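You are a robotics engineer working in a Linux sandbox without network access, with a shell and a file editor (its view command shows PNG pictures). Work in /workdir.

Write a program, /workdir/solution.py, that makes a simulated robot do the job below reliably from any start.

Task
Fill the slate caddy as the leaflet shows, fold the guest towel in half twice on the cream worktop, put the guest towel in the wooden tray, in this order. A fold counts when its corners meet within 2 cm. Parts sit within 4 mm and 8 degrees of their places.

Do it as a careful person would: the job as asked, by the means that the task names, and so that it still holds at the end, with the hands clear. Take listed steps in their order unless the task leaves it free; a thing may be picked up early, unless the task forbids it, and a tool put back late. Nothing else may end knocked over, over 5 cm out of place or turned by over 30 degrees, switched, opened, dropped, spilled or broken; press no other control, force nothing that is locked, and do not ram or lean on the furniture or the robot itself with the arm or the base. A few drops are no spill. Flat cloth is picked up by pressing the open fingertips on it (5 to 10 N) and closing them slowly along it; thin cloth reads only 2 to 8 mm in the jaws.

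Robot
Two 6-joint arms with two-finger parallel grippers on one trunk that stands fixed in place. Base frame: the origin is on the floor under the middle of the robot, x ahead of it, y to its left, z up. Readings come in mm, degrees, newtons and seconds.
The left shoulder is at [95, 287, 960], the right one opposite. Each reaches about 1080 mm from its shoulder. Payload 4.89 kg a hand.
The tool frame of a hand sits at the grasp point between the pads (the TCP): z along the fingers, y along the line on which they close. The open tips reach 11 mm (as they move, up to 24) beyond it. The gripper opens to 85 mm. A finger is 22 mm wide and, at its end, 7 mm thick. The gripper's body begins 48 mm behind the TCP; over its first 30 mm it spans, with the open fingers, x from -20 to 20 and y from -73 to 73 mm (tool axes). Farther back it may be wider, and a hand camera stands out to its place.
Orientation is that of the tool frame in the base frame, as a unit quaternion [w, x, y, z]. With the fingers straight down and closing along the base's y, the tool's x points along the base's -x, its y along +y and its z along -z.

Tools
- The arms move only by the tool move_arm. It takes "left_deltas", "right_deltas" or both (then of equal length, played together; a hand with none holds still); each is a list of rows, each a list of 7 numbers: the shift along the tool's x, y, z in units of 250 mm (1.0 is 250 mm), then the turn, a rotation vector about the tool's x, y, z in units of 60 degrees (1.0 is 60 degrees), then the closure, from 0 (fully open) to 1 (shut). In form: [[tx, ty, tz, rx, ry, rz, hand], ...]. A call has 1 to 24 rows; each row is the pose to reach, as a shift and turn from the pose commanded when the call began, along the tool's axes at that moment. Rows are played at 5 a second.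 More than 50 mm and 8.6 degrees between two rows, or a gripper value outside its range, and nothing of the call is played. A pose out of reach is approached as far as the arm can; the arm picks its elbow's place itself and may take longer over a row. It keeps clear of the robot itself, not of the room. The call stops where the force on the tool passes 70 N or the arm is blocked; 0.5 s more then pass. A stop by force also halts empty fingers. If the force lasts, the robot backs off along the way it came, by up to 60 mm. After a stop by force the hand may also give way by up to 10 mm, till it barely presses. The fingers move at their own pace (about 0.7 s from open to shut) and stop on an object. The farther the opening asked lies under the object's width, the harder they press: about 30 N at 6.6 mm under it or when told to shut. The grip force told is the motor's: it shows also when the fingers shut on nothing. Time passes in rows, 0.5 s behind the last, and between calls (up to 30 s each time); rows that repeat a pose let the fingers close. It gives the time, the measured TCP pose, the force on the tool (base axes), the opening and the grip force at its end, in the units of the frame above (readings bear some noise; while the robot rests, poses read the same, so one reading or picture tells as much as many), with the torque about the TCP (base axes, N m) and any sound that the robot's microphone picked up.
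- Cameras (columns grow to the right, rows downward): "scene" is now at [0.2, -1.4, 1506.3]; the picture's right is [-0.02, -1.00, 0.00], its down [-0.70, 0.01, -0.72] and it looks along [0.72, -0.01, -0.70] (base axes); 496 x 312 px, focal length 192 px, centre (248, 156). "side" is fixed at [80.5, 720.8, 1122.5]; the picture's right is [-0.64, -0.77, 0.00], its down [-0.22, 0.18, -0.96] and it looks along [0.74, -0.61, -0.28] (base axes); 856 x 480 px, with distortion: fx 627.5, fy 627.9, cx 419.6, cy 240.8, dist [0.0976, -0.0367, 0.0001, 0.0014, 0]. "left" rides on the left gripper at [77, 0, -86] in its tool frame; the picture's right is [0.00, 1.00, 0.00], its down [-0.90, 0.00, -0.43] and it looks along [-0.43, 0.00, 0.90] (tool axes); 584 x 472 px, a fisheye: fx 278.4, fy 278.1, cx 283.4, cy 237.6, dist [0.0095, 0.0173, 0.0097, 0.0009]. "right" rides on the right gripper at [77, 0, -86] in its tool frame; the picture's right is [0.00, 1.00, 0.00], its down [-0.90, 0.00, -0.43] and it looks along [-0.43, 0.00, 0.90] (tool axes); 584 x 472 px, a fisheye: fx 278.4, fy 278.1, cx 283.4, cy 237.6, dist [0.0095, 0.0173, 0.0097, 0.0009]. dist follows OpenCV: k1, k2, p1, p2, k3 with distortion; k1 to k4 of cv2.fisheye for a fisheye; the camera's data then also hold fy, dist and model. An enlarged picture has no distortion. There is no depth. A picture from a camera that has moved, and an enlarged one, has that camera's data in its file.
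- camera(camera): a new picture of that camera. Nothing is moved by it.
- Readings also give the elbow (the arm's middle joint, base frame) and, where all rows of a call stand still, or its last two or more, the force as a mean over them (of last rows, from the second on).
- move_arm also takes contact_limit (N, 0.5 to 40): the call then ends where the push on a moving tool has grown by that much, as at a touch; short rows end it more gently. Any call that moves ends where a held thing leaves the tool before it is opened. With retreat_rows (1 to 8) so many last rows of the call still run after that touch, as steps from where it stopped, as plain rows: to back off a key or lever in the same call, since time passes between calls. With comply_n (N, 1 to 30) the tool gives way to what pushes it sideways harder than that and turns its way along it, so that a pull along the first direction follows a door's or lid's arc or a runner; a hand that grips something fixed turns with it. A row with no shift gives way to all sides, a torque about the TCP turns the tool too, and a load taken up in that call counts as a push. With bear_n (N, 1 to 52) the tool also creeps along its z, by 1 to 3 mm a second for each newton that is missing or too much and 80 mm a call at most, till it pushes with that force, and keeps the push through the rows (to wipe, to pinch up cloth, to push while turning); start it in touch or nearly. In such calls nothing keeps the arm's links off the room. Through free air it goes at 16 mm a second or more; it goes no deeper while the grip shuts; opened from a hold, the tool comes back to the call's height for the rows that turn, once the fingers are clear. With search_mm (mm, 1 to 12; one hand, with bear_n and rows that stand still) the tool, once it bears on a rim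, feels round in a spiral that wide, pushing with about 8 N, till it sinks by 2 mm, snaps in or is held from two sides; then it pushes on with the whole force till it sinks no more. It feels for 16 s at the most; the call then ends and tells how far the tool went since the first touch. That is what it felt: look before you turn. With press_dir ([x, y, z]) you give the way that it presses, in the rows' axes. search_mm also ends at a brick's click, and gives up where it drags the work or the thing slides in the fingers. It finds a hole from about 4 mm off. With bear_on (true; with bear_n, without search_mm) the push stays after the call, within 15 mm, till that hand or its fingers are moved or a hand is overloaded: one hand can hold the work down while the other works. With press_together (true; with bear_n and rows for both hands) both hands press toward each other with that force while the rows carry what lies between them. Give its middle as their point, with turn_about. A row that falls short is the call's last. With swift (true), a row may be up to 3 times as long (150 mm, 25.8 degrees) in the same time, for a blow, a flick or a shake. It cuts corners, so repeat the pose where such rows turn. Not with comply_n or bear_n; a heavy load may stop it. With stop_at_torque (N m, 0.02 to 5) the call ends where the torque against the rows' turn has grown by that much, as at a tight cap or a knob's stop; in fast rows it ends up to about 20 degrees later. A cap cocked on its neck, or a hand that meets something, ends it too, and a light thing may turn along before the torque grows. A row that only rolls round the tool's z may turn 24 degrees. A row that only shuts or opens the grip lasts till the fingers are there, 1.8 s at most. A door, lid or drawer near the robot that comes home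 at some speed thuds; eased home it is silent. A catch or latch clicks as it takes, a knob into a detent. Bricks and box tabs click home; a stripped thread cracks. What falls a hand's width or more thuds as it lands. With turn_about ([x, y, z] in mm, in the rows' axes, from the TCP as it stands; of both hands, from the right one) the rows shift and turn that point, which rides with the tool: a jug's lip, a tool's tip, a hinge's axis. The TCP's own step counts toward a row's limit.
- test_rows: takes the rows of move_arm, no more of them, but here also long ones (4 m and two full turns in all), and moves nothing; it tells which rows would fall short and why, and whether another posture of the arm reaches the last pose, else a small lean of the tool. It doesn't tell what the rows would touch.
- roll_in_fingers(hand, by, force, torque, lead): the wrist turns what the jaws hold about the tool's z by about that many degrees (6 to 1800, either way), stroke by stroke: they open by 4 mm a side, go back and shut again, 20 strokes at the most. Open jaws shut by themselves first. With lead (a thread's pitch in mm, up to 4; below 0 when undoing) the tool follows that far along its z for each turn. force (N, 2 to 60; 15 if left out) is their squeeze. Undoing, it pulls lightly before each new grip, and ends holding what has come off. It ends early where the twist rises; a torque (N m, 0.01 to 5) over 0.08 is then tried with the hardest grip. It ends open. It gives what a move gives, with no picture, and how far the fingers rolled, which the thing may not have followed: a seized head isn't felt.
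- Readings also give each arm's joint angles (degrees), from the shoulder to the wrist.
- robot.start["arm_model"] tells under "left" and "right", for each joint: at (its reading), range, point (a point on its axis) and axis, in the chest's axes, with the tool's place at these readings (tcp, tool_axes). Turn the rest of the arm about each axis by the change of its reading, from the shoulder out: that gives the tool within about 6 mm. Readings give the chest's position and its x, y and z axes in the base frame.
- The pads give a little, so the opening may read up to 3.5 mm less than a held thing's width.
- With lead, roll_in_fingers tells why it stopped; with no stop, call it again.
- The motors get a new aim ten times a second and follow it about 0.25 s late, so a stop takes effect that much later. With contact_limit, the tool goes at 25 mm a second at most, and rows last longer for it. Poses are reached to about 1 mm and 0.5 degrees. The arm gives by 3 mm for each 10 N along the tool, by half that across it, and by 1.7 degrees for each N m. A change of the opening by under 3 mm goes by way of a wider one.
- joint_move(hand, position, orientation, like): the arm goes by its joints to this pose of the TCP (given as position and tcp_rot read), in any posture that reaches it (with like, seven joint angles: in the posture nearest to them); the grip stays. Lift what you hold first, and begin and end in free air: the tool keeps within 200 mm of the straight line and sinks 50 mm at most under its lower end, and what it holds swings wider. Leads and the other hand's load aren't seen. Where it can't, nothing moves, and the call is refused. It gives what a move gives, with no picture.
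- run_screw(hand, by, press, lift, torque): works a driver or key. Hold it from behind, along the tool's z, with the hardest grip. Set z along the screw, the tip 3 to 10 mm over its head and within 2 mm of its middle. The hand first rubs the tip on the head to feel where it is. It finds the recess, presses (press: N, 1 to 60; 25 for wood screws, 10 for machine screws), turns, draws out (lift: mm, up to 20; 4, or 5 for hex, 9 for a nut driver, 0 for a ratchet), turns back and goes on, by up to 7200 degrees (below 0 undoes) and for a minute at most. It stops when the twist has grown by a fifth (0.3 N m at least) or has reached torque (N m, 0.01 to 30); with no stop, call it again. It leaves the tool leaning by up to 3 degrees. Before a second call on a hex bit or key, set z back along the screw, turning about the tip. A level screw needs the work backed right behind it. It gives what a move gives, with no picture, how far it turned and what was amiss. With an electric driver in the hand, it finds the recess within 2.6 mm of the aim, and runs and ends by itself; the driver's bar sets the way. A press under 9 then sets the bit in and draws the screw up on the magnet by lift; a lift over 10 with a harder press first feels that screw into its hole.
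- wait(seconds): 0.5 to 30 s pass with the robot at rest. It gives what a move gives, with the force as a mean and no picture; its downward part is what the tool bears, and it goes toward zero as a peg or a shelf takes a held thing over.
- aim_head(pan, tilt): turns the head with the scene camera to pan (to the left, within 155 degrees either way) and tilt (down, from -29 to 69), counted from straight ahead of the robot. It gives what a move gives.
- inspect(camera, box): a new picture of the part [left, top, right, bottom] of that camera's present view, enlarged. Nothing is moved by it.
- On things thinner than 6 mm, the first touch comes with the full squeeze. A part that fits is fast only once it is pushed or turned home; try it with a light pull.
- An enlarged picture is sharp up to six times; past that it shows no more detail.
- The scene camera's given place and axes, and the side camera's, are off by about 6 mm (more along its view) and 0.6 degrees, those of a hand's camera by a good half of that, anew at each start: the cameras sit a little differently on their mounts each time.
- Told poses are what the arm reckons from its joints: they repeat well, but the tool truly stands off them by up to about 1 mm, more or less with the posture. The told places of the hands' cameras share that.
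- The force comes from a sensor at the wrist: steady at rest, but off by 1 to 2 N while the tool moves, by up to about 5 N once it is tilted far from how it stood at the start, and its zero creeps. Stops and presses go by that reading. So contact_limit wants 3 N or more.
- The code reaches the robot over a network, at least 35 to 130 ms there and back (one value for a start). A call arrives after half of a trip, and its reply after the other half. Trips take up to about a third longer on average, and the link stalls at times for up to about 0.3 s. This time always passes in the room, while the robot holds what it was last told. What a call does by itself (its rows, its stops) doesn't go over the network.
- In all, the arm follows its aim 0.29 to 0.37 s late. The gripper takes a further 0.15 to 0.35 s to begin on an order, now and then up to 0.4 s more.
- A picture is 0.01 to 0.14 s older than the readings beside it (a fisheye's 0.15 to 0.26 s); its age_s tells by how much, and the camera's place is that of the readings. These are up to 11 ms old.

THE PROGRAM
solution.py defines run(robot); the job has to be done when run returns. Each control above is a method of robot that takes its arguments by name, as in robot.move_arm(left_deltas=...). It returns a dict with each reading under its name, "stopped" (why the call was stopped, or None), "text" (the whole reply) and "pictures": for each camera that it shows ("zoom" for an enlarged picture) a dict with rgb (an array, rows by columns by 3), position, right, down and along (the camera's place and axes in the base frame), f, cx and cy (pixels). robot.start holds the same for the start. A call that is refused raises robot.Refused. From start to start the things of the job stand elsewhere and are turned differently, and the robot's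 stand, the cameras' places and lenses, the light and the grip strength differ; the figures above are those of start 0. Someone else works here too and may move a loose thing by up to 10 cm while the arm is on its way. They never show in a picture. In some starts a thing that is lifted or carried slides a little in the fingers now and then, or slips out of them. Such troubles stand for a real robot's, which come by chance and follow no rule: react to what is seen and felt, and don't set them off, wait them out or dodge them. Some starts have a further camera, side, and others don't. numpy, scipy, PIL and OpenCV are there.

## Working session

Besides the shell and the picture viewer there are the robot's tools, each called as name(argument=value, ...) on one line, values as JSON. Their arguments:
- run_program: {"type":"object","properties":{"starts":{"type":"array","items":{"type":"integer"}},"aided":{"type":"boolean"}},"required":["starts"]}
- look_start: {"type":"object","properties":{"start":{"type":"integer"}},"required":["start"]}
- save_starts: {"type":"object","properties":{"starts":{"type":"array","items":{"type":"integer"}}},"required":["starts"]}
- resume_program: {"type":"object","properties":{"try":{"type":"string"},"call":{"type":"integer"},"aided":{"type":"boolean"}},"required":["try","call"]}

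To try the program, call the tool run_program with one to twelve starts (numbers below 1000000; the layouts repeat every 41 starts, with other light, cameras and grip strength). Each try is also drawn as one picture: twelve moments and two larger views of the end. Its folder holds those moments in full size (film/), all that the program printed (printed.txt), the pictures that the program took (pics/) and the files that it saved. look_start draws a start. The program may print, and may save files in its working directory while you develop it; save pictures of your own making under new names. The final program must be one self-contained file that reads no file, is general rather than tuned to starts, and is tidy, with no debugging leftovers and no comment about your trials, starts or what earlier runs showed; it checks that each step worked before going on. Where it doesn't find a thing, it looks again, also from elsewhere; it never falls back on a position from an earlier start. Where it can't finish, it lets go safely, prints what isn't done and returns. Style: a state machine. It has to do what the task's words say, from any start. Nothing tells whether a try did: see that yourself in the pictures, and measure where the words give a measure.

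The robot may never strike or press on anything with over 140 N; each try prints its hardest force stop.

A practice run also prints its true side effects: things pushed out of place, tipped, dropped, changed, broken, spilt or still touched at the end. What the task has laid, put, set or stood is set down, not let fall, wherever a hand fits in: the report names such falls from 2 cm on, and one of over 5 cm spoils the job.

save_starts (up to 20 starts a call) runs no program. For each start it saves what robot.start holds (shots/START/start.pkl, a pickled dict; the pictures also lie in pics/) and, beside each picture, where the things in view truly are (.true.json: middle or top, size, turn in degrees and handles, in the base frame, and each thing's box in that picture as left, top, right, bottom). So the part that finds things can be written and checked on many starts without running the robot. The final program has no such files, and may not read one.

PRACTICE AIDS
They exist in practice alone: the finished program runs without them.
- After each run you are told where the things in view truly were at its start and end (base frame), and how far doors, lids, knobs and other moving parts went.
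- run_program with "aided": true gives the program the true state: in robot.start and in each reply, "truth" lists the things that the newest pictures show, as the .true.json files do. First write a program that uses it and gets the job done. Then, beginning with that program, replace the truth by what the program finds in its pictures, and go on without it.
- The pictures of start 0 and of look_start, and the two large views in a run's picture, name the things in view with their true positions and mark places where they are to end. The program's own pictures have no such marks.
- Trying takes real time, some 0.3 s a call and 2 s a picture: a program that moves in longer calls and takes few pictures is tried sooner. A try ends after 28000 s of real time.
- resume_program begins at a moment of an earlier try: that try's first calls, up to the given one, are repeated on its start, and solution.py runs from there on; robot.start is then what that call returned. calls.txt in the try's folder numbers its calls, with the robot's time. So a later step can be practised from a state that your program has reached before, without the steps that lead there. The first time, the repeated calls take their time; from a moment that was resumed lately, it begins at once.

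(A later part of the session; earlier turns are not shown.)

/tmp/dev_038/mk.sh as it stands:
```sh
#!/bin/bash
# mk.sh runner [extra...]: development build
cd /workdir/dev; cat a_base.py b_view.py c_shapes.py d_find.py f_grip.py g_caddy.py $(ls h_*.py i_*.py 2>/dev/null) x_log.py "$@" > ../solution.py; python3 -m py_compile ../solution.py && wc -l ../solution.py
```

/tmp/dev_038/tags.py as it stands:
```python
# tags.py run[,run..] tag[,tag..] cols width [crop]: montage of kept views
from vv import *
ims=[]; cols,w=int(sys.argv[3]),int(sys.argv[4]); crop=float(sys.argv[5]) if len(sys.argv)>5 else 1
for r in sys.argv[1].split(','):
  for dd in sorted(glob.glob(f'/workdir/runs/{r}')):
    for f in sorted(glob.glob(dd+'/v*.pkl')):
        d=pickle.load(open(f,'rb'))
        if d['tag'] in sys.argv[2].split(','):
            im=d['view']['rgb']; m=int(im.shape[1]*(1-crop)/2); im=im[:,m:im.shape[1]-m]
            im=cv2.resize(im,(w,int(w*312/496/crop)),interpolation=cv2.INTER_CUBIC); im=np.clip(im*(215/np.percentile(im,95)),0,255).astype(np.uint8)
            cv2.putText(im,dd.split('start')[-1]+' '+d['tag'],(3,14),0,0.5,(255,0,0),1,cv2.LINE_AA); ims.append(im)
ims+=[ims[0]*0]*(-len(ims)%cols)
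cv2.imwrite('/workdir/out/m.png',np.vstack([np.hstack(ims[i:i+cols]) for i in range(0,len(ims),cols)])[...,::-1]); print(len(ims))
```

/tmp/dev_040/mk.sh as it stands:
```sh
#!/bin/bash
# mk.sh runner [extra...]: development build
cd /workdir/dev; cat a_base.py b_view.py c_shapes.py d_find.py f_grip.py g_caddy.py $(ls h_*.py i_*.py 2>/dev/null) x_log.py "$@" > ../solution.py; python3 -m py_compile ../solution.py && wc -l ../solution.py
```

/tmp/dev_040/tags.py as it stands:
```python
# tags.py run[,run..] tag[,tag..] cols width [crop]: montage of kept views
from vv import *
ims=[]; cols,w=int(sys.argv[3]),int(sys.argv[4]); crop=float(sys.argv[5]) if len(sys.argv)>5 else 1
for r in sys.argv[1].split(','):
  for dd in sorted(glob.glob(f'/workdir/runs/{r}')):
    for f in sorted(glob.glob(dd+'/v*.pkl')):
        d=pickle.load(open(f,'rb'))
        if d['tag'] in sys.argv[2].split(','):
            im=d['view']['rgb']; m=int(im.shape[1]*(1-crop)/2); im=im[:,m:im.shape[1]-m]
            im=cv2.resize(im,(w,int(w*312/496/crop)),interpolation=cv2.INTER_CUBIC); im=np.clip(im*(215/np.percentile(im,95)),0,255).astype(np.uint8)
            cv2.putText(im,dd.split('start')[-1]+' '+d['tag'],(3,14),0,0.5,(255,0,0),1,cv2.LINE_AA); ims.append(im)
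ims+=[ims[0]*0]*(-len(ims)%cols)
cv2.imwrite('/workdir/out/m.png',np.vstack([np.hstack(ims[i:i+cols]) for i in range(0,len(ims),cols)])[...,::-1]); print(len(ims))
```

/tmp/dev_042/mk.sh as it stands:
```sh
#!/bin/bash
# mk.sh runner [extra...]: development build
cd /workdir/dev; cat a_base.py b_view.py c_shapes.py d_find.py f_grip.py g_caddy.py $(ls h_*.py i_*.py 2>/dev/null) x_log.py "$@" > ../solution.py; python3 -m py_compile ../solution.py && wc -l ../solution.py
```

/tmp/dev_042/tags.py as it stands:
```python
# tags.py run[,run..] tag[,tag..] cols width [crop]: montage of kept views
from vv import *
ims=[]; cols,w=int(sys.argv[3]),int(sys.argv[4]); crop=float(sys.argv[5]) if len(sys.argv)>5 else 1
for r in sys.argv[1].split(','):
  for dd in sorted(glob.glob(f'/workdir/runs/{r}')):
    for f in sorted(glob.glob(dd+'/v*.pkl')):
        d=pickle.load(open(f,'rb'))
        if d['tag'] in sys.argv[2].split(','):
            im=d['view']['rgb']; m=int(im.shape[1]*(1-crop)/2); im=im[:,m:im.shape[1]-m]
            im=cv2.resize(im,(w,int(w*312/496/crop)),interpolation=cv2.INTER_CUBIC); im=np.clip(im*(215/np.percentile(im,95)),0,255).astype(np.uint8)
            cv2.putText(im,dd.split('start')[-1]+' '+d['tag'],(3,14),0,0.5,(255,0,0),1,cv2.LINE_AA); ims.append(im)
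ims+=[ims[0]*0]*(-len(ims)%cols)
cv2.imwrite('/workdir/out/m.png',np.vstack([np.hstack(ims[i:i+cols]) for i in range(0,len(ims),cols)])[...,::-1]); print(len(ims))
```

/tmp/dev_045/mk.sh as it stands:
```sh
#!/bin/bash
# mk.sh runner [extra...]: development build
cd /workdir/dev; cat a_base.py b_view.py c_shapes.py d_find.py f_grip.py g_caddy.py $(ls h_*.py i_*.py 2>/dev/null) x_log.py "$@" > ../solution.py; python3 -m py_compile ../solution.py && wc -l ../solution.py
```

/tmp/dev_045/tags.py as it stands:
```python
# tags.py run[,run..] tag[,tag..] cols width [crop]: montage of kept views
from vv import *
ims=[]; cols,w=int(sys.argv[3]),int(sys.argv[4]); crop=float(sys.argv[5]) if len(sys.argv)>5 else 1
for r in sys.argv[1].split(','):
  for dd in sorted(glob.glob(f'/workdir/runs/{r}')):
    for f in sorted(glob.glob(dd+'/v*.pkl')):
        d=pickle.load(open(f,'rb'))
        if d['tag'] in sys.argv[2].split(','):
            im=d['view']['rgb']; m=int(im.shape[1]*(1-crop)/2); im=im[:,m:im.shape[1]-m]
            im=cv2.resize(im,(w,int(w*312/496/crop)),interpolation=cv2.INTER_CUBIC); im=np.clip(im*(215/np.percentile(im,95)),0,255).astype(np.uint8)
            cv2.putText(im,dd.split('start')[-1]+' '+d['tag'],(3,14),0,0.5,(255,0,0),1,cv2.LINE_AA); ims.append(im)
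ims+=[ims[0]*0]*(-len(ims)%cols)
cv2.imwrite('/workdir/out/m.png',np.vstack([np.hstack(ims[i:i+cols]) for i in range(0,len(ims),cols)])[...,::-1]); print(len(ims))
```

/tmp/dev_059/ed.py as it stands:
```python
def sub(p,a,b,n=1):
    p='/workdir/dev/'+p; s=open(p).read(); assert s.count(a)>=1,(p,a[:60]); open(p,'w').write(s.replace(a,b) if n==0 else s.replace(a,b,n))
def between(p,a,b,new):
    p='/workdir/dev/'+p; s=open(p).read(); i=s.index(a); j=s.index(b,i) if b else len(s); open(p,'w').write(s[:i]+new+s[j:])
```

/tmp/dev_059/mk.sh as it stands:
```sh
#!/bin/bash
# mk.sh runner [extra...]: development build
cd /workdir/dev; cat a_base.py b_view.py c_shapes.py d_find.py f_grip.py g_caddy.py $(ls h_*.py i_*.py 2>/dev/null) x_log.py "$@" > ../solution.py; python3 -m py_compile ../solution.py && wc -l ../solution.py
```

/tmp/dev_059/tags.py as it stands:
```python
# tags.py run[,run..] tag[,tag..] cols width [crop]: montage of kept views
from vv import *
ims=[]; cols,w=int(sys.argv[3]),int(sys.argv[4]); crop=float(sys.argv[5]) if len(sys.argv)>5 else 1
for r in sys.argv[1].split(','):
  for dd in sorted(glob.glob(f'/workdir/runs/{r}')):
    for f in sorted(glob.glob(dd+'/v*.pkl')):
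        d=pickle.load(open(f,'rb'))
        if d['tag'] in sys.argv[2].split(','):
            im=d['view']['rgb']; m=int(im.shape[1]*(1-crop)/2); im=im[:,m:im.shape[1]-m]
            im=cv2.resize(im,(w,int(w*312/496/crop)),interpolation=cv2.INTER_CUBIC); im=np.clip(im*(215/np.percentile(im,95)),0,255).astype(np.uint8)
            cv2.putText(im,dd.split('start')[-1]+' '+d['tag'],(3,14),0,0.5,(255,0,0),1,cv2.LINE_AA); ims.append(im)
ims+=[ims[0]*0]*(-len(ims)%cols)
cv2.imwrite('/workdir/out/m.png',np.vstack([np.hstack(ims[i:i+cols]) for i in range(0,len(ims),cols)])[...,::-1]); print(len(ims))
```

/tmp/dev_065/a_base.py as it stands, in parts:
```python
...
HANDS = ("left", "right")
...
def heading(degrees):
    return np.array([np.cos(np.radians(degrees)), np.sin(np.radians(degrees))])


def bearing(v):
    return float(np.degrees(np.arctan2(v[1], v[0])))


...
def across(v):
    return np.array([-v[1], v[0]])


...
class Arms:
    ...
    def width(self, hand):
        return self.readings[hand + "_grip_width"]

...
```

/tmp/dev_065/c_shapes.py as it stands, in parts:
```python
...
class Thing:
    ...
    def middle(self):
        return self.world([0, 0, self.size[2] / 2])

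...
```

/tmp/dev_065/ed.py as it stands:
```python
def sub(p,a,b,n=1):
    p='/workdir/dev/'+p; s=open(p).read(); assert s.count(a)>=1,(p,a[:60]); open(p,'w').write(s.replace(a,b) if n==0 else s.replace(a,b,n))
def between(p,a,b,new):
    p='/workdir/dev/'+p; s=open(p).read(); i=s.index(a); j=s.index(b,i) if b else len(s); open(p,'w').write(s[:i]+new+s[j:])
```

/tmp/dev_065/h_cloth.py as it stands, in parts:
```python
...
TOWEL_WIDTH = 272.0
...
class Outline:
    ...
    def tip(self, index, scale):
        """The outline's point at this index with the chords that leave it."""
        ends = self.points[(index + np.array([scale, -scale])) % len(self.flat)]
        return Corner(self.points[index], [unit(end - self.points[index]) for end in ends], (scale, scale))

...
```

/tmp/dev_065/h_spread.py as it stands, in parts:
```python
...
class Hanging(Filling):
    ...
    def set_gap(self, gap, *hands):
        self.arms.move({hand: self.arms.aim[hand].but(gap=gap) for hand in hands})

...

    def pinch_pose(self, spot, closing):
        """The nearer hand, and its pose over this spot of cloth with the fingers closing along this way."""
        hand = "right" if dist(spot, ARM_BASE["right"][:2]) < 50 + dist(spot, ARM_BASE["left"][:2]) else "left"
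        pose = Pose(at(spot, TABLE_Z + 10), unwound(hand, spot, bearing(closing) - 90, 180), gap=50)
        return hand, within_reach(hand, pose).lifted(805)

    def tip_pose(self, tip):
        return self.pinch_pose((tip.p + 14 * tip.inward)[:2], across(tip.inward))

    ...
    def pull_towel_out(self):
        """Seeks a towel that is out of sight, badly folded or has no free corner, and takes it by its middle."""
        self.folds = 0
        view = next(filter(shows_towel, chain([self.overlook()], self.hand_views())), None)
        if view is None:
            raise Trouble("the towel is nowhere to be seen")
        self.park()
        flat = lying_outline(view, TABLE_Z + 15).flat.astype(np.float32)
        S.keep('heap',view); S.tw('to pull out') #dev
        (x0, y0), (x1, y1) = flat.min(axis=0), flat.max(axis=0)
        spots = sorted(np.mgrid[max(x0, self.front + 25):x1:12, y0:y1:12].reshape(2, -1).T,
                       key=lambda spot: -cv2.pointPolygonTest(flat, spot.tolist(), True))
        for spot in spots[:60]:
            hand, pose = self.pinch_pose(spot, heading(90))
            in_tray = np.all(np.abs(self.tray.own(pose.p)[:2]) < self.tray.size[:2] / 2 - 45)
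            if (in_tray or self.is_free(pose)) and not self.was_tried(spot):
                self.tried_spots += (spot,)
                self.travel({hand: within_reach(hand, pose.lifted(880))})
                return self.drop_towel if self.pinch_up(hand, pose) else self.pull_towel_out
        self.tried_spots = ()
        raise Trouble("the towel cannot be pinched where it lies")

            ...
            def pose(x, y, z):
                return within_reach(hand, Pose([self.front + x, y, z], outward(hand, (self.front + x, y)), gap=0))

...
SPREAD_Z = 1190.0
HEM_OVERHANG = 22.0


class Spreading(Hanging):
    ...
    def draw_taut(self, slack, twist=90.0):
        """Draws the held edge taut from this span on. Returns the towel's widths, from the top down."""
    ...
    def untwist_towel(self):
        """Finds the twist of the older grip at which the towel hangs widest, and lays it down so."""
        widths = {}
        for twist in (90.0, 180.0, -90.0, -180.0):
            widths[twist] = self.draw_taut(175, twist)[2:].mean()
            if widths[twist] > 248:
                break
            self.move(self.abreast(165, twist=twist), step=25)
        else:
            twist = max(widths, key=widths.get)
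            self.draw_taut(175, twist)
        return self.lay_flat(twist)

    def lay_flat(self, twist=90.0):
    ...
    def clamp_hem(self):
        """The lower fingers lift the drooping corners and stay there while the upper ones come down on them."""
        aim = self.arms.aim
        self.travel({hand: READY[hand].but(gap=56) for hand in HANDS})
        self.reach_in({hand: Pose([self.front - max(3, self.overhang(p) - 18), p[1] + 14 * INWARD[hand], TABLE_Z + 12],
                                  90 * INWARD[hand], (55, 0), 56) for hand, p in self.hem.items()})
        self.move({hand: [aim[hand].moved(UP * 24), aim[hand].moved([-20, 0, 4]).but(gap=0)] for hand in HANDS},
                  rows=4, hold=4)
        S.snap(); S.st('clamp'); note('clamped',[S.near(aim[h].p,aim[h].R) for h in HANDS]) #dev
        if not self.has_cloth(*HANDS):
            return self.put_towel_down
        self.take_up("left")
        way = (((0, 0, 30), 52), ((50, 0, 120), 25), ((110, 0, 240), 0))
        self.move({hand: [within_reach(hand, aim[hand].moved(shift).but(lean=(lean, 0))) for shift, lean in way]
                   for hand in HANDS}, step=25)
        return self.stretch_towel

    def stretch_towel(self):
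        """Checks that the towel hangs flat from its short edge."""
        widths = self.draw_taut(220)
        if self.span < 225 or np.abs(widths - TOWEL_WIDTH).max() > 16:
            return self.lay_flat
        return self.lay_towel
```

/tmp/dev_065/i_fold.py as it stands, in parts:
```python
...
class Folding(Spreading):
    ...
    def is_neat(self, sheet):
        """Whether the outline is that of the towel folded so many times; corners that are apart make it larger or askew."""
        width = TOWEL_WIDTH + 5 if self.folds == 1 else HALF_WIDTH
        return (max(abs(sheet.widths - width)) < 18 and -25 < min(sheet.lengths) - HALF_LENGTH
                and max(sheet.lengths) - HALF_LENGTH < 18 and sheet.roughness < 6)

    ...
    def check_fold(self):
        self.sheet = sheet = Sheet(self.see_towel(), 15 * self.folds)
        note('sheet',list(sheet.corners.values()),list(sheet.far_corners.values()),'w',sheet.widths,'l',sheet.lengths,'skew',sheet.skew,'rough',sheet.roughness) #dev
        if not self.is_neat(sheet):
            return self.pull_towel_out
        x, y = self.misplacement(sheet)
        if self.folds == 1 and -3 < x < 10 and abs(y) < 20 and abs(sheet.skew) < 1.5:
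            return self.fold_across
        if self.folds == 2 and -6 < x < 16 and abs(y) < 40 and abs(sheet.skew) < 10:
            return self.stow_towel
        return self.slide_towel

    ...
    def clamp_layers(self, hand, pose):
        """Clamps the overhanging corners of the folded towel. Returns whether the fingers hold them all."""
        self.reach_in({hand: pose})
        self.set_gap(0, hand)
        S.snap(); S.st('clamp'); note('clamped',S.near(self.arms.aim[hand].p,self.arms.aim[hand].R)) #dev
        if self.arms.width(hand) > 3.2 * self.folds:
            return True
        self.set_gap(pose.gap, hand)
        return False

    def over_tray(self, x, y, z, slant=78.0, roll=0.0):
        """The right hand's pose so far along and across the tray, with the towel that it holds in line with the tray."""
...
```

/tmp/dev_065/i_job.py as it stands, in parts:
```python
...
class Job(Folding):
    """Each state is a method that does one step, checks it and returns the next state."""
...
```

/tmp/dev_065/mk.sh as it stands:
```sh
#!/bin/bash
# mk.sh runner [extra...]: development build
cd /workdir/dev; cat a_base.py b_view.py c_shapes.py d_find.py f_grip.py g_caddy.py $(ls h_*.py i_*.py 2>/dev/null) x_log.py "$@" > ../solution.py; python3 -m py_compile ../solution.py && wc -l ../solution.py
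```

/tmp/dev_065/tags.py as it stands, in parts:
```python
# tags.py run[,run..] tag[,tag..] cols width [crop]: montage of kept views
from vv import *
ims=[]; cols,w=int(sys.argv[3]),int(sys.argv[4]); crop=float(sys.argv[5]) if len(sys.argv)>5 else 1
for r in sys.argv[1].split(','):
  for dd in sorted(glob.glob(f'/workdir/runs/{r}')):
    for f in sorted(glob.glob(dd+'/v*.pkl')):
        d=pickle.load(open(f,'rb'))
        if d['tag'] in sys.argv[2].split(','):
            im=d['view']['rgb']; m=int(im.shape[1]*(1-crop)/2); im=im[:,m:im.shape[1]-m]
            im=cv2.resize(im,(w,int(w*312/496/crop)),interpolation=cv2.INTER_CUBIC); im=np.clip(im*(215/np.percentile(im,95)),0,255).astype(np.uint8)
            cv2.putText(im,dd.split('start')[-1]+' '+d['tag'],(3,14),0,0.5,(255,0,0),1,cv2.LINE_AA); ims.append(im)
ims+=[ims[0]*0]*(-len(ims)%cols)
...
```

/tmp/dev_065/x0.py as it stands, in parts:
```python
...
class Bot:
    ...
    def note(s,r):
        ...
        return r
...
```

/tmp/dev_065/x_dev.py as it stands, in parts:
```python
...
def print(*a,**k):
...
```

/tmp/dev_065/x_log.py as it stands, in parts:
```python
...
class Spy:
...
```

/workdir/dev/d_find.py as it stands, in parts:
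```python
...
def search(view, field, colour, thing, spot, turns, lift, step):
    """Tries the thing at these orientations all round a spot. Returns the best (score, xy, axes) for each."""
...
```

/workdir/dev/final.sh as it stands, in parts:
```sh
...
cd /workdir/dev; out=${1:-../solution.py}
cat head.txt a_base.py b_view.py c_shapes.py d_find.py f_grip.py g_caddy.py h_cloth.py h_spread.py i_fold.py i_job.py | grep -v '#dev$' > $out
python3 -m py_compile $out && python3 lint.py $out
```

```bash
cd /workdir; cut -c1-170 runs/068_start63/log.txt; dev/py dev/tags.py '068_start63' lift 3 400
```

```text
[113 195s] RESUME /workdir/runs/060_start63/snap_0112.pkl 1.20 check_fold
[119 203s] track caddy 1.00 e[-0.13 -0.93 0.00] y0.9
[119 203s]     towel begin [[651 -24 749] [651 -26 743] [650 -301 743] [650 -297 749]] open 0.52 top 754.0
[123 219s] pinch l [300, 740, 1060] F[0.4, -0.3, 0.1] w40.0 r [761, -102, 770] F[0.7, -1.2, 7.4] w6.4
[124 220s]   STOP stopped in row 2 (right hand): the held thing left the tool; the commanded pose is now the measured one
[125 220s] GAP 24 w 0.00
[125 220s]     towel 40 [[654 -25 749] [654 -26 743] [653 -299 743] [652 -295 749]] open 0.51 top 755.0
[133 237s] pinch l [300, 740, 1060] F[0.5, -0.1, -0.2] w40.0 r [760, -221, 771] F[0.1, -1.0, 7.4] w8.8
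[134 238s]   STOP stopped in row 2 (right hand): the held thing left the tool; the commanded pose is now the measured one
[135 238s] GAP 30 w 0.00
[135 238s]     towel 40 [[654 -26 749] [654 -28 743] [653 -303 743] [657 -302 749]] open 0.51 top 757.0
[143 251s] pinch l [300, 740, 1060] F[0.8, -0.1, -0.1] w40.0 r [791, -162, 771] F[1.7, -0.7, 6.6] w4.3
[145 252s] GAP 36 w 4.30
[145 252s]     towel 40 [[663 -35 749] [657 -30 743] [659 -295 743] [668 -293 749]] open 0.46 top 798.0
[153 269s] pinch l [300, 740, 1060] F[0.5, -0.2, -0.1] w40.0 r [742, -131, 772] F[1.1, 1.5, 7.0] w6.4
[155 271s] GAP 42 w 5.60
[155 271s]     towel 40 [[658 -69 749] [645 -55 743] [658 -297 743] [666 -291 749]] open 0.44 top 796.0
[163 284s] pinch l [300, 740, 1060] F[0.9, 0.4, 0.1] w40.0 r [741, -192, 772] F[0.7, -1.2, 8.7] w11.2
[165 285s] GAP 50 w 10.8
[165 285s]     towel 40 [[653 -78 749] [642 -58 743] [662 -272 743] [675 -266 749]] open 0.39 top 804.0
[173 301s] pinch l [300, 740, 1060] F[1.0, -0.2, 0.4] w40.0 r [762, -163, 773] F[1.7, -1.4, 8.6] w6.9
[175 303s] GAP 36 w 3.60
[175 303s]     towel 40 [[673 -78 749] [642 -58 743] [650 -290 743] [665 -284 749]] open 0.42 top 798.0
[179 307s] end
6
```

View /workdir/out/m.png

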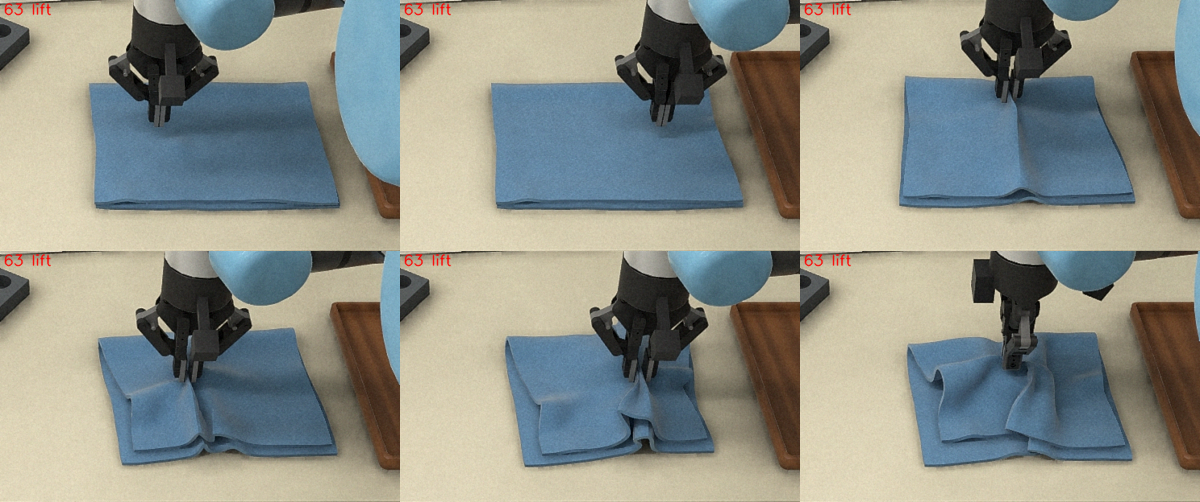

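```bash
cd /workdir; python3 - <<'E'
import re,glob
out={'fold_across':[],'stow_towel':[]}
for f in sorted(glob.glob('/workdir/runs/0[4-6]*/log.txt')):
    if int(f.split('/')[3][:3])<45: continue
    st=None
    for l in open(f):
        m=re.search(r'STATE (\w+)',l)
        if m: st=m.group(1)
        if st in out and '] clamp l' in l: out[st].append(min(map(float,re.findall(r'w([\d.]+)',l))))
for k,v in out.items(): print(k,sorted(v))
E
cd dev; python3 - <<'E'
from ed import *
sub('h_spread.py','''    def pinch_pose(self, spot, closing):
        """The nearer hand, and its pose over this spot of cloth with the fingers closing along this way."""''','''    def pinch_pose(self, spot, closing, gap):
        """The nearer hand, and its pose over this spot of cloth with the fingers closing along this way."""''')
sub('h_spread.py','bearing(closing) - 90, 180), gap=50)','bearing(closing) - 90, 180), gap=gap)')
sub('h_spread.py','[:2], across(tip.inward))','[:2], across(tip.inward), 50)')
sub('h_spread.py','self.pinch_pose(spot, heading(90))','self.pinch_pose(spot, heading(90), 40)')
sub('h_spread.py','''        """Seeks a towel that is out of sight, badly folded or has no free corner, and takes it by its middle."""''','''        """Seeks a towel that is out of sight, badly folded or has no free corner, and takes it by its middle.

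        A narrow pinch takes only the top layer, so that the folds fall open.
        """''')
sub('h_spread.py','''        """Checks that the towel hangs flat from its short edge."""
        widths = self.draw_taut(220)
        if self.span < 225 or np.abs(widths - TOWEL_WIDTH).max() > 16:''','''        """Checks that the towel hangs flat from its short edge; if not, it is taken anew by the opposite edge."""
        widths = self.draw_taut(220)
        doubled = min(map(self.arms.width, HANDS)) > ONE_LAYER_CLAMPED
        if doubled or self.span < 225 or np.abs(widths - TOWEL_WIDTH).max() > 16:''')
sub('h_spread.py','''HEM_OVERHANG = 22.0
''','''HEM_OVERHANG = 22.0
ONE_LAYER_CLAMPED = 3.8
''')
sub('i_fold.py','''            return self.stretch_towel
        self.hem''','''            return self.lay_flat
        self.hem''')
sub('i_fold.py','''        if not self.is_neat(sheet):
            return self.pull_towel_out
        x, y''','''        if not self.is_neat(sheet) or self.misses > 2:
            return self.pull_towel_out
        x, y''')
sub('i_fold.py','''        if self.arms.width(hand) > 3.2 * self.folds:
            return True
        self.set_gap(pose.gap, hand)
        return False''','''        if self.arms.width(hand) > 3.2 * self.folds:
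            self.misses = 0
            return True
        self.misses += 1
        self.set_gap(pose.gap, hand)
        return False''')
E
grep -n misses *.py | grep -v '^[ex]'
```

```text
fold_across [4.3, 4.4, 4.4, 4.4, 4.8, 4.8, 4.8, 4.8, 4.8, 4.8, 4.8, 4.8, 4.8, 4.8, 4.8, 4.8, 4.9, 4.9, 5.0, 5.0, 5.0, 5.0, 5.1, 5.2, 5.2, 5.2, 5.2, 5.2, 5.2, 5.3, 5.3, 5.3, 5.3, 5.3, 5.5, 5.5, 5.5, 5.6, 5.8]
stow_towel [7.5, 7.9, 8.0, 8.1, 8.1, 8.2, 8.3, 8.3, 8.4, 8.5, 8.5, 8.7, 8.7, 8.8, 8.8, 8.8, 8.8, 8.8, 8.8, 8.9, 9.2, 9.2, 9.2, 9.2, 9.2, 9.2, 9.6, 9.7, 9.9, 10.0, 10.4]
c_shapes.py:291:        misses = np.sum(balls ** 2, axis=1) - 2 * depths * (ways / lengths @ balls.T) + depths ** 2
c_shapes.py:292:        return np.any((misses < self.radii ** 2) & (np.linalg.norm(balls, axis=1) > self.radii + 15), axis=1)
h_spread.py:17:    tried_spots, misses, hangs = (), 0, 0
h_spread.py:95:        self.holder, self.folds, self.stowed, self.tried_spots, self.misses = hand, 0, False, (), 0
h_spread.py:254:            self.misses += 1
h_spread.py:255:            if self.misses > 1:
h_spread.py:284:        self.folds = self.misses = 0
h_spread.py:354:        self.misses = 0
h_spread.py:373:            if is_hem(*pair) and self.misses < 3:
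h_spread.py:400:        self.misses += 1
h_spread.py:406:        if None in corners or abs(dist(*(corner.p for corner in corners)) - TOWEL_WIDTH) > 14 or self.misses > 3:
i_fold.py:101:        if not self.is_neat(sheet) or self.misses > 2:
i_fold.py:180:            self.misses = 0
i_fold.py:182:        self.misses += 1
```

```bash
cd /workdir; cat > dev/r_reject.py <<'E'

STOP=('check_caddy',); T_MAX=1500
def run(robot):
    global S
    S=Spy(robot); J=Job(S); S.job=J
    J.choose_part=J.pick_towel; J.read_leaflet=J.note_parts=lambda v:None; Job.part=None
    todo={'fold_across','stow_towel','tray'}
    check,tray=J.check_fold,J.check_tray
    def check_fold():
        state=check()
        if state.__name__ in todo:
            todo.remove(state.__name__); note('FORCED reject before',state.__name__); return J.pull_towel_out
        return state
    def check_tray():
        state=tray()
        if state.__name__=='check_caddy' and 'tray' in todo:
            todo.remove('tray'); note('FORCED reject in tray'); J.stowed=False; return J.pull_towel_out
        return state
    J.check_fold,J.check_tray=check_fold,check_tray
    J.run(); note('end',time.time()-S.t0)
E
dev/mk.sh r_reject.py
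```

```text
2791 ../solution.py
```

run_program(starts=[82,85,88,93,95,96], aided=true)

```text
start 82: the program ran to its end; ended at 1508 s after 810 calls; force stops 0; side effects: none; picture: runs/069_start82/film.png
truly, at the start (base frame, mm): slate caddy middle [807.0, 306.0, 753.0], turned -85.0 degrees; mini shampoo middle [830.0, 526.0, 780.0], turned 172.0 degrees; mini conditioner middle [709.0, 460.0, 780.0], turned 136.0 degrees; mini lotion middle [757.0, 576.0, 780.0], turned -74.0 degrees; mini shower gel middle [936.0, 408.0, 780.0], turned 3.0 degrees; guest soap middle [857.0, 432.0, 770.0], turned -27.0 degrees; dental kit middle [928.0, 143.0, 782.0], turned -108.0 degrees; guest towel middle [853.0, -72.0, 762.0], its own corners [[858.0, 17.0, 743.0], [818.0, -114.0, 743.0], [831.0, -202.0, 752.0], [909.0, -4.0, 744.0]], 25% lying open; cream worktop top [1005.0, 0.0, 740.0], turned -90.0 degrees; towel tray top [820.0, -335.0, 746.0], turned -90.0 degrees
truly, at the end (base frame, mm): slate caddy middle [807.0, 306.0, 753.0], turned -85.0 degrees; mini shampoo middle [830.0, 526.0, 780.0], turned 172.0 degrees; mini conditioner middle [709.0, 460.0, 780.0], turned 136.0 degrees; mini lotion middle [757.0, 576.0, 780.0], turned -74.0 degrees; mini shower gel middle [936.0, 408.0, 780.0], turned 3.0 degrees; guest soap middle [857.0, 432.0, 770.0], turned -27.0 degrees; dental kit middle [928.0, 143.0, 782.0], turned -108.0 degrees; guest towel middle [721.0, -162.0, 760.0], its own corners [[776.0, -135.0, 760.0], [690.0, -62.0, 745.0], [738.0, -226.0, 743.0], [703.0, -276.0, 769.0]], 25% lying open; cream worktop top [1005.0, 0.0, 740.0], turned -90.0 degrees; towel tray top [820.0, -335.0, 746.0], turned -90.0 degrees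; wooden tray middle [820.0, -335.0, 751.0], turned -90.0 degrees

start 85: the program ran to its end; ended at 1544 s after 908 calls; force stops 0; side effects: hk towel is still touched; picture: runs/069_start85/film.png
truly, at the start (base frame, mm): slate caddy middle [844.0, 64.0, 753.0], turned -94.0 degrees; mini shampoo middle [722.0, 154.0, 780.0], turned 134.0 degrees; mini conditioner middle [760.0, 229.0, 780.0], turned 160.0 degrees; mini lotion middle [665.0, 252.0, 780.0], turned 143.0 degrees; mini shower gel middle [649.0, 387.0, 780.0], turned -124.0 degrees; guest soap middle [948.0, 362.0, 770.0], turned -130.0 degrees; dental kit middle [742.0, 360.0, 782.0], turned -39.0 degrees; guest towel middle [829.0, -149.0, 762.0], its own corners [[830.0, -58.0, 743.0], [794.0, -192.0, 743.0], [808.0, -278.0, 748.0], [888.0, -78.0, 744.0]], 26% lying open; cream worktop top [955.0, -100.0, 740.0], turned -90.0 degrees; towel tray top [770.0, -435.0, 746.0], turned -90.0 degrees; wooden tray middle [770.0, -435.0, 751.0], turned -90.0 degrees
truly, at the end (base frame, mm): slate caddy middle [844.0, 64.0, 753.0], turned -94.0 degrees; mini shampoo middle [722.0, 154.0, 780.0], turned 134.0 degrees; mini conditioner middle [760.0, 229.0, 780.0], turned 160.0 degrees; mini lotion middle [665.0, 252.0, 780.0], turned 143.0 degrees; mini shower gel middle [649.0, 387.0, 780.0], turned -124.0 degrees; guest soap middle [948.0, 362.0, 770.0], turned -130.0 degrees; dental kit middle [742.0, 360.0, 782.0], turned -39.0 degrees; guest towel middle [885.0, -201.0, 761.0], its own corners [[867.0, -6.0, 743.0], [796.0, -208.0, 743.0], [866.0, -217.0, 794.0], [836.0, -189.0, 762.0]], 25% lying open; cream worktop top [955.0, -100.0, 740.0], turned -90.0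 degrees; towel tray top [770.0, -435.0, 746.0], turned -90.0 degrees; wooden tray middle [770.0, -435.0, 751.0], turned -90.0 degrees; leaflet middle [1122.0, 29.0, 873.0], turned -96.0 degrees

start 88: the program ran to its end; ended at 1279 s after 792 calls; force stops 0; side effects: none; picture: runs/069_start88/film.png
truly, at the start (base frame, mm): slate caddy middle [814.0, 269.0, 753.0], turned -89.0 degrees; mini shampoo middle [866.0, 183.0, 780.0], turned 47.0 degrees; mini conditioner middle [955.0, 395.0, 780.0], turned 149.0 degrees; mini lotion middle [797.0, 382.0, 780.0], turned 28.0 degrees; mini shower gel middle [850.0, 381.0, 780.0], turned 24.0 degrees; guest soap middle [841.0, 450.0, 770.0], turned -165.0 degrees; dental kit middle [736.0, 406.0, 782.0], turned 33.0 degrees; guest towel middle [852.0, -66.0, 761.0], its own corners [[906.0, 10.0, 743.0], [798.0, -78.0, 743.0], [761.0, -160.0, 749.0], [939.0, -43.0, 743.0]], 26% lying open; cream worktop top [1005.0, 0.0, 740.0], turned -90.0 degrees; towel tray top [820.0, -335.0, 746.0], turned -90.0 degrees; wooden tray middle [820.0, -335.0, 751.0], turned -90.0 degrees
truly, at the end (base frame, mm): slate caddy middle [814.0, 269.0, 753.0], turned -89.0 degrees; mini shampoo middle [866.0, 183.0, 780.0], turned 47.0 degrees; mini conditioner middle [955.0, 395.0, 780.0], turned 149.0 degrees; mini lotion middle [797.0, 382.0, 780.0], turned 28.0 degrees; mini shower gel middle [850.0, 381.0, 780.0], turned 24.0 degrees; guest soap middle [841.0, 450.0, 770.0], turned -165.0 degrees; dental kit middle [736.0, 406.0, 782.0], turned 33.0 degrees; guest towel middle [902.0, 33.0, 753.0], its own corners [[923.0, -23.0, 759.0], [769.0, -94.0, 757.0], [951.0, -127.0, 743.0], [806.0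, 132.0, 746.0]], 42% lying open; cream worktop top [1005.0, 0.0, 740.0], turned -90.0 degrees; towel tray top [820.0, -335.0, 746.0], turned -90.0 degrees
pick_towel: the right hand does not reach [1030.   15.  750.]
pick_towel: the right hand does not reach [1030.   16.  750.]
pick_towel: the right hand does not reach [1030.   15.  750.]
pick_towel: the right hand does not reach [1030.   16.  750.]
pick_towel: the right hand does not reach [1030.   16.  750.]
pick_towel: the right hand does not reach [1030.   15.  750.]
pick_towel: the right hand does not reach [1030.   15.  750.]
pick_towel: the right hand does not reach [1030.   16.  750.]
pick_towel: the right hand does not reach [1030.   15.  750.]
pick_towel: the right hand does not reach [1030.   16.  750.]
pick_towel: the right hand does not reach [1030.   16.  750.]
pick_towel: the right hand does not reach [1030.   15.  750.]
pick_towel: the right hand does not reach [1030.   15.  750.]
Not done: the dental kit is not in the caddy; the soap is not in the caddy; the shower gel is not in the caddy; the lotion is not in the caddy; the conditioner is not in the caddy; the shampoo is not in the caddy; the towel is not folded twice; the towel is not in the tray.

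start 93: the program ran to its end; ended at 1501 s after 855 calls; force stops 0; side effects: none; picture: runs/069_start93/film.png
truly, at the start (base frame, mm): slate caddy middle [874.0, 134.0, 753.0], turned 73.0 degrees; mini shampoo middle [969.0, 391.0, 780.0], turned -163.0 degrees; mini conditioner middle [714.0, 283.0, 780.0], turned -98.0 degrees; mini lotion middle [826.0, 435.0, 780.0], turned -119.0 degrees; mini shower gel middle [832.0, 258.0, 780.0], turned -31.0 degrees; guest soap middle [914.0, 276.0, 770.0], turned -2.0 degrees; dental kit middle [818.0, 347.0, 782.0], turned -152.0 degrees; guest towel middle [805.0, -170.0, 762.0], its own corners [[823.0, -87.0, 743.0], [763.0, -207.0, 743.0], [763.0, -294.0, 750.0], [872.0, -113.0, 744.0]], 26% lying open; cream worktop top [1005.0, -100.0, 740.0], turned -90.0 degrees; towel tray top [820.0, -435.0, 746.0], turned -90.0 degrees; wooden tray middle [820.0, -435.0, 751.0], turned -90.0 degrees
truly, at the end (base frame, mm): slate caddy middle [874.0, 134.0, 753.0], turned 73.0 degrees; mini shampoo middle [969.0, 391.0, 780.0], turned -163.0 degrees; mini conditioner middle [714.0, 283.0, 780.0], turned -98.0 degrees; mini lotion middle [826.0, 435.0, 780.0], turned -119.0 degrees; mini shower gel middle [832.0, 258.0, 780.0], turned -31.0 degrees; guest soap middle [914.0, 276.0, 770.0], turned -2.0 degrees; dental kit middle [818.0, 347.0, 782.0], turned -152.0 degrees; guest towel middle [808.0, -160.0, 744.0], its own corners [[622.0, -298.0, 738.0], [870.0, -301.0, 757.0], [865.0, -28.0, 750.0], [624.0, -20.0, 739.0]], 80% lying open; cream worktop top [1005.0, -100.0, 740.0], turned -90.0 degrees; towel tray top [820.0, -435.0, 746.0], turned -90.0 degrees

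start 95: the program ran to its end; ended at 1521 s after 857 calls; force stops 0; side effects: hk towel is still touched; picture: runs/069_start95/film.png
truly, at the start (base frame, mm): slate caddy middle [780.0, 352.0, 753.0], turned -94.0 degrees; mini shampoo middle [806.0, 435.0, 780.0], turned -40.0 degrees; mini conditioner middle [724.0, 449.0, 780.0], turned 7.0 degrees; mini lotion middle [728.0, 503.0, 780.0], turned 7.0 degrees; mini shower gel middle [880.0, 542.0, 780.0], turned 170.0 degrees; guest soap middle [804.0, 658.0, 770.0], turned -169.0 degrees; dental kit middle [847.0, 195.0, 782.0], turned 20.0 degrees; guest towel middle [815.0, 99.0, 761.0], its own corners [[824.0, 208.0, 743.0], [772.0, 65.0, 743.0], [773.0, -31.0, 743.0], [879.0, 164.0, 743.0]], 27% lying open; cream worktop top [955.0, 100.0, 740.0], turned -90.0 degrees; towel tray top [770.0, -235.0, 746.0], turned -90.0 degrees; wooden tray middle [770.0, -235.0, 751.0], turned -90.0 degrees
truly, at the end (base frame, mm): slate caddy middle [780.0, 352.0, 753.0], turned -94.0 degrees; mini shampoo middle [806.0, 435.0, 780.0], turned -40.0 degrees; mini conditioner middle [724.0, 449.0, 780.0], turned 7.0 degrees; mini lotion middle [728.0, 503.0, 780.0], turned 7.0 degrees; mini shower gel middle [880.0, 542.0, 780.0], turned 170.0 degrees; guest soap middle [804.0, 658.0, 770.0], turned -169.0 degrees; dental kit middle [832.0, 246.0, 749.0], turned 20.0 degrees; guest towel middle [773.0, 35.0, 745.0], its own corners [[591.0, 181.0, 743.0], [871.0, 137.0, 793.0], [805.0, -96.0, 749.0], [584.0, -97.0, 743.0]], 79% lying open; cream worktop top [955.0, 100.0, 740.0], turned -90.0 degrees; towel tray top [770.0, -235.0, 746.0], turned -90.0 degrees; leaflet middle [1089.0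, 259.0, 873.0], turned -83.0 degrees; wooden tray middle [770.0, -235.0, 751.0], turned -90.0 degrees

start 96: the program ran to its end; ended at 1511 s after 839 calls; force stops 0; side effects: hk towel is still touched; picture: runs/069_start96/film.png
truly, at the start (base frame, mm): slate caddy middle [824.0, 88.0, 753.0], turned 88.0 degrees; mini shampoo middle [722.0, 207.0, 780.0], turned -19.0 degrees; mini conditioner middle [878.0, 224.0, 780.0], turned -119.0 degrees; mini lotion middle [722.0, 456.0, 780.0], turned 75.0 degrees; mini shower gel middle [812.0, 236.0, 780.0], turned 109.0 degrees; guest soap middle [700.0, 316.0, 770.0], turned -165.0 degrees; dental kit middle [797.0, 383.0, 782.0], turned 9.0 degrees; guest towel middle [794.0, -116.0, 761.0], its own corners [[830.0, -31.0, 743.0], [746.0, -140.0, 743.0], [725.0, -228.0, 750.0], [876.0, -73.0, 744.0]], 26% lying open; cream worktop top [955.0, -100.0, 740.0], turned -90.0 degrees; towel tray top [770.0, -435.0, 746.0], turned -90.0 degrees; wooden tray middle [770.0, -435.0, 751.0], turned -90.0 degrees
truly, at the end (base frame, mm): slate caddy middle [824.0, 88.0, 753.0], turned 88.0 degrees; mini shampoo middle [722.0, 207.0, 780.0], turned -19.0 degrees; mini conditioner middle [878.0, 224.0, 780.0], turned -119.0 degrees; mini lotion middle [722.0, 456.0, 780.0], turned 75.0 degrees; mini shower gel middle [812.0, 236.0, 780.0], turned 109.0 degrees; guest soap middle [700.0, 316.0, 770.0], turned -165.0 degrees; dental kit middle [797.0, 383.0, 782.0], turned 9.0 degrees; guest towel middle [738.0, -160.0, 825.0], its own corners [[683.0, -26.0, 999.0], [746.0, -37.0, 782.0], [776.0, -309.0, 754.0], [686.0, -293.0, 997.0]], 40% lying open; cream worktop top [955.0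, -100.0, 740.0], turned -90.0 degrees; towel tray top [770.0, -435.0, 746.0], turned -90.0 degrees; wooden tray middle [770.0, -435.0, 751.0], turned -90.0 degrees; leaflet middle [1079.0, 11.0, 873.0], turned -88.0 degrees
```

```bash
cd /workdir; cat > /tmp/seq.py <<'E'
import re,sys,glob
A=dict(pick_towel='P',raise_towel='R',seek_flap='s',take_flap='T',untwist_towel='U',lay_flat='LF',examine_towel='',slide_hem='h',clamp_hem='C',stretch_towel='S',lay_towel='L',fold_lengthwise='F1',check_fold='c',slide_towel='',fold_across='F2',draw_towel_in='',stow_towel='ST',carry_towel='',lay_in_tray='',check_tray='TR',pull_towel_out='OUT',drop_towel='D',recover='!',put_towel_down='pd',check_caddy='END')
for f in sorted(glob.glob(f'/workdir/runs/{sys.argv[1]}*/log.txt')):
    out=[]
    for l in open(f):
        m=re.match(r'\[(\d+) (\d+)s\] STATE (\w+)',l)
        if m and A.get(m.group(3)): out.append(A[m.group(3)]+(f'@{m.group(2)}' if m.group(3) in('fold_lengthwise','pull_towel_out','check_tray') else ''))
        if 'FORCED' in l: out.append('\n   |forced|')
        if 'lifted w' in l: out[-1]+='(%.1f)'%float(l.split()[-1])
        if 'drop length' in l: out[-1]+='(%.0f)'%float(l.split()[-1])
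    print(f.split('/')[3],' '.join(out))
E
python3 /tmp/seq.py 069
```

```text
069_start82 P(8.4) P(6.5) R s T U h C S L F1@215 c c 
   |forced| OUT@248(7.2) D(177) P(4.3) R s T U h C S L F1@476 c c F2 c c 
   |forced| OUT@596(3.1) D(348) P(5.2) R s D(463) P(3.6) R s T s T D(524) P(7.6) R s D(433) P(8.8) P(5.5) R s T U h C S L F1@1221 c c F2 c c ST TR@1372 OUT@1380(4.0) D(357) P(6.0) R s D P(0.0) P
069_start85 P(4.4) R s D(434) P(6.1) R s T s D P(6.1) R s T U P(4.0) R s D(507) P(3.6) R s T s T D(465) P(5.1) R s T U h C S L F1@887 c c 
   |forced| OUT@919(4.8) D(338) P(4.0) R s T U h C S L F1@1093 c c F2 c c 
   |forced| OUT@1206(4.8) D(233) P(7.6) R s T s T D(317) P(7.2) R s T U
069_start88 P(5.9) R s D(490) P(6.4) R s D(511) P(3.1) R s D(456) P(5.6) R s D(405) P(4.5) R s T U h h C S L F1@645 c c 
   |forced| OUT@676(8.7) D(209) P P(5.6) R s T U h C S L F1@916 c c F2 c c 
   |forced| OUT@1034(4.5) D(382) P(3.6) R s D(450) P ! pd P ! pd P ! pd P ! pd P ! pd P ! pd P ! pd P ! pd P ! pd P ! pd P ! pd P ! pd P !
069_start93 P(6.8) R s D(498) P(6.4) R s T s T U h C S L F1@393 c c 
   |forced| OUT@425(8.4) D(204) P(12.0) P(5.6) R s T U P(3.6) R s T U h C S L F1@895 c c F2 c c 
   |forced| OUT@1007(4.0) D(375) P(4.4) R s D(499) P(6.8) R s D(457) P(7.2) R s D(438) P(12.4) P(3.6) R s T U h C
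069_start95 P(5.1) R s D(489) P(6.1) R s T s D(509) P(4.8) R s T U h h C S L F1@560 c c 
   |forced| OUT@594(4.1) D(355) h P(8.2) P(5.1) R s T U h h C S L F1@887 c c F2 c c 
   |forced| OUT@1005(4.1) D(391) P(6.8) R s D(430) P(4.8) R s T U h h h h P(8.2) P(8.5) P(8.2) P P OUT@1385(4.1) D(209) P(7.1) R s T U
069_start96 P(6.7) R s T U P(6.4) R s T U P(6.7) R s T U h h C S L F1@481 c c 
   |forced| OUT@513(3.5) D(357) P(4.0) R s T U h C S L F1@724 c c F2 c c 
   |forced| OUT@835(3.5) D(345) P(4.0) R s D(490) P(3.2) R s D(476) P(4.5) R s D(445) P(6.4) R s D(420) P(4.0) R s D(494) P(6.1) R s T U h C S
```

```bash
cd /workdir; awk '/STATE untwist/{n++} n==4' runs/069_start95/log.txt | grep -vE 'track caddy|look yaw|flap' | cut -c1-230 | head -48; sed -n '/^def reachable/,/^class Arms/p' dev/a_base.py
```

```text
[842 1487s] STATE untwist_towel
[845 1495s] stretched 252 l [657, 149, 1190] F[-1.4, -2.3, -1.2] w2.7 r [655, -102, 1190] F[-1.6, 1.8, -0.5] w3.7
[847 1497s]     towel spread [[704 170 774] [656 171 1186] [657 -78 1191] [670 -96 788]] open 0.10 top 1191.0
[847 1497s] true ears [c1[9 0 4] c2[-5 -1 -2]]
[847 1497s] widths 90.0 [238.2 240.1 238.6 237.1 243.1 249.8 220.1]
[851 1506s] stretched 239 l [655, 149, 1189] F[-1.9, -1.3, -0.4] w2.7 r [656, -88, 1190] F[-1.1, 1.3, -0.3] w3.7
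[853 1508s]     towel spread [[696 154 773] [656 165 1187] [648 -76 1191] [649 -112 787]] open 0.09 top 1191.0
[853 1508s] true ears [c1[9 0 3] c2[-8 0 -1]]
[853 1508s] widths 180.0 [250.6 248.7 244.6 247.6 251.7 255.3 247.3]
[857 1521s] STATE examine_towel
[857 1521s] end 2455.0
def reachable(hand, *poses, spare=8.0):
    return all(posture(hand, pose, spare) is not None for pose in poses)


def within_reach(hand, pose, spare=10.0):
    """The pose, leant as little as it takes to reach it: outward, unless its fingers lie level, or else downward."""
    ways = [heading(outward(hand, pose.p))] * (pose.slant < 62) + [-unit(pose.lean)]
    for way in ways:
        for tilt in range(0, 62, 2):
            leant = pose.but(lean=pose.lean + way * tilt)
            if reachable(hand, leant, spare=spare):
                return leant
    raise Trouble(f"the {hand} hand does not reach {pose.p.round()}")


def limbs(hand, pose):
    """Balls (middles and radii) that cover the upper arm, the hand, the wrist and the forearm."""
    joints = posture(hand, pose, spare=0.0)
    if joints is None:
        return None
    elbow, wrist1, wrist2, wrist3 = joints
    _, y, z = pose.R.T
    half = pose.gap / 2 + 6
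    aside = 138 * unit(wrist2 - wrist1)
    rods = [(ARM_BASE[hand] + aside, elbow + aside, 92)]
    rods += [(pose.p + 12 * z + side * half * y, pose.p - 45 * z + side * half * y, 13) for side in (-1, 1)]
    rods += [(pose.p - 70 * z - 52 * y, pose.p - 70 * z + 52 * y, 22),
             (pose.p - 105 * z, wrist3 - 20 * z, 45),
             (pose.p - 115 * z, pose.p + pose.R @ CAMERA_ON_HAND, 22),
             (wrist3, wrist2 + 20 * unit(wrist2 - wrist3), 48),
             (wrist2, wrist1 + 20 * unit(wrist1 - wrist2), 48),
             (wrist1, elbow, 48)]
    middles = np.concatenate([np.linspace(a, b, 10) for a, b, _ in rods])
    return middles, np.repeat([radius for _, _, radius in rods], 10)


def clearance(left, right):
    """The room between the two arms at these poses; negative if they meet or do not reach."""
    a, b = limbs("left", left), limbs("right", right)
    if a is None or b is None:
        return -100.0
    return float((np.linalg.norm(a[0][:, None] - b[0][None], axis=2) - a[1][:, None] - b[1][None]).min())


def tip_length(gap):
    """How far the fingertips stand out beyond the TCP at this opening."""
    return float(np.interp(gap, [0, 20, 35, 51, 68, 85], [24.3, 23.9, 22.8, 20.5, 16.7, 11.0]))


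# ----------------------------------------------------------------------------
# Moving
# ----------------------------------------------------------------------------

class Arms:
```

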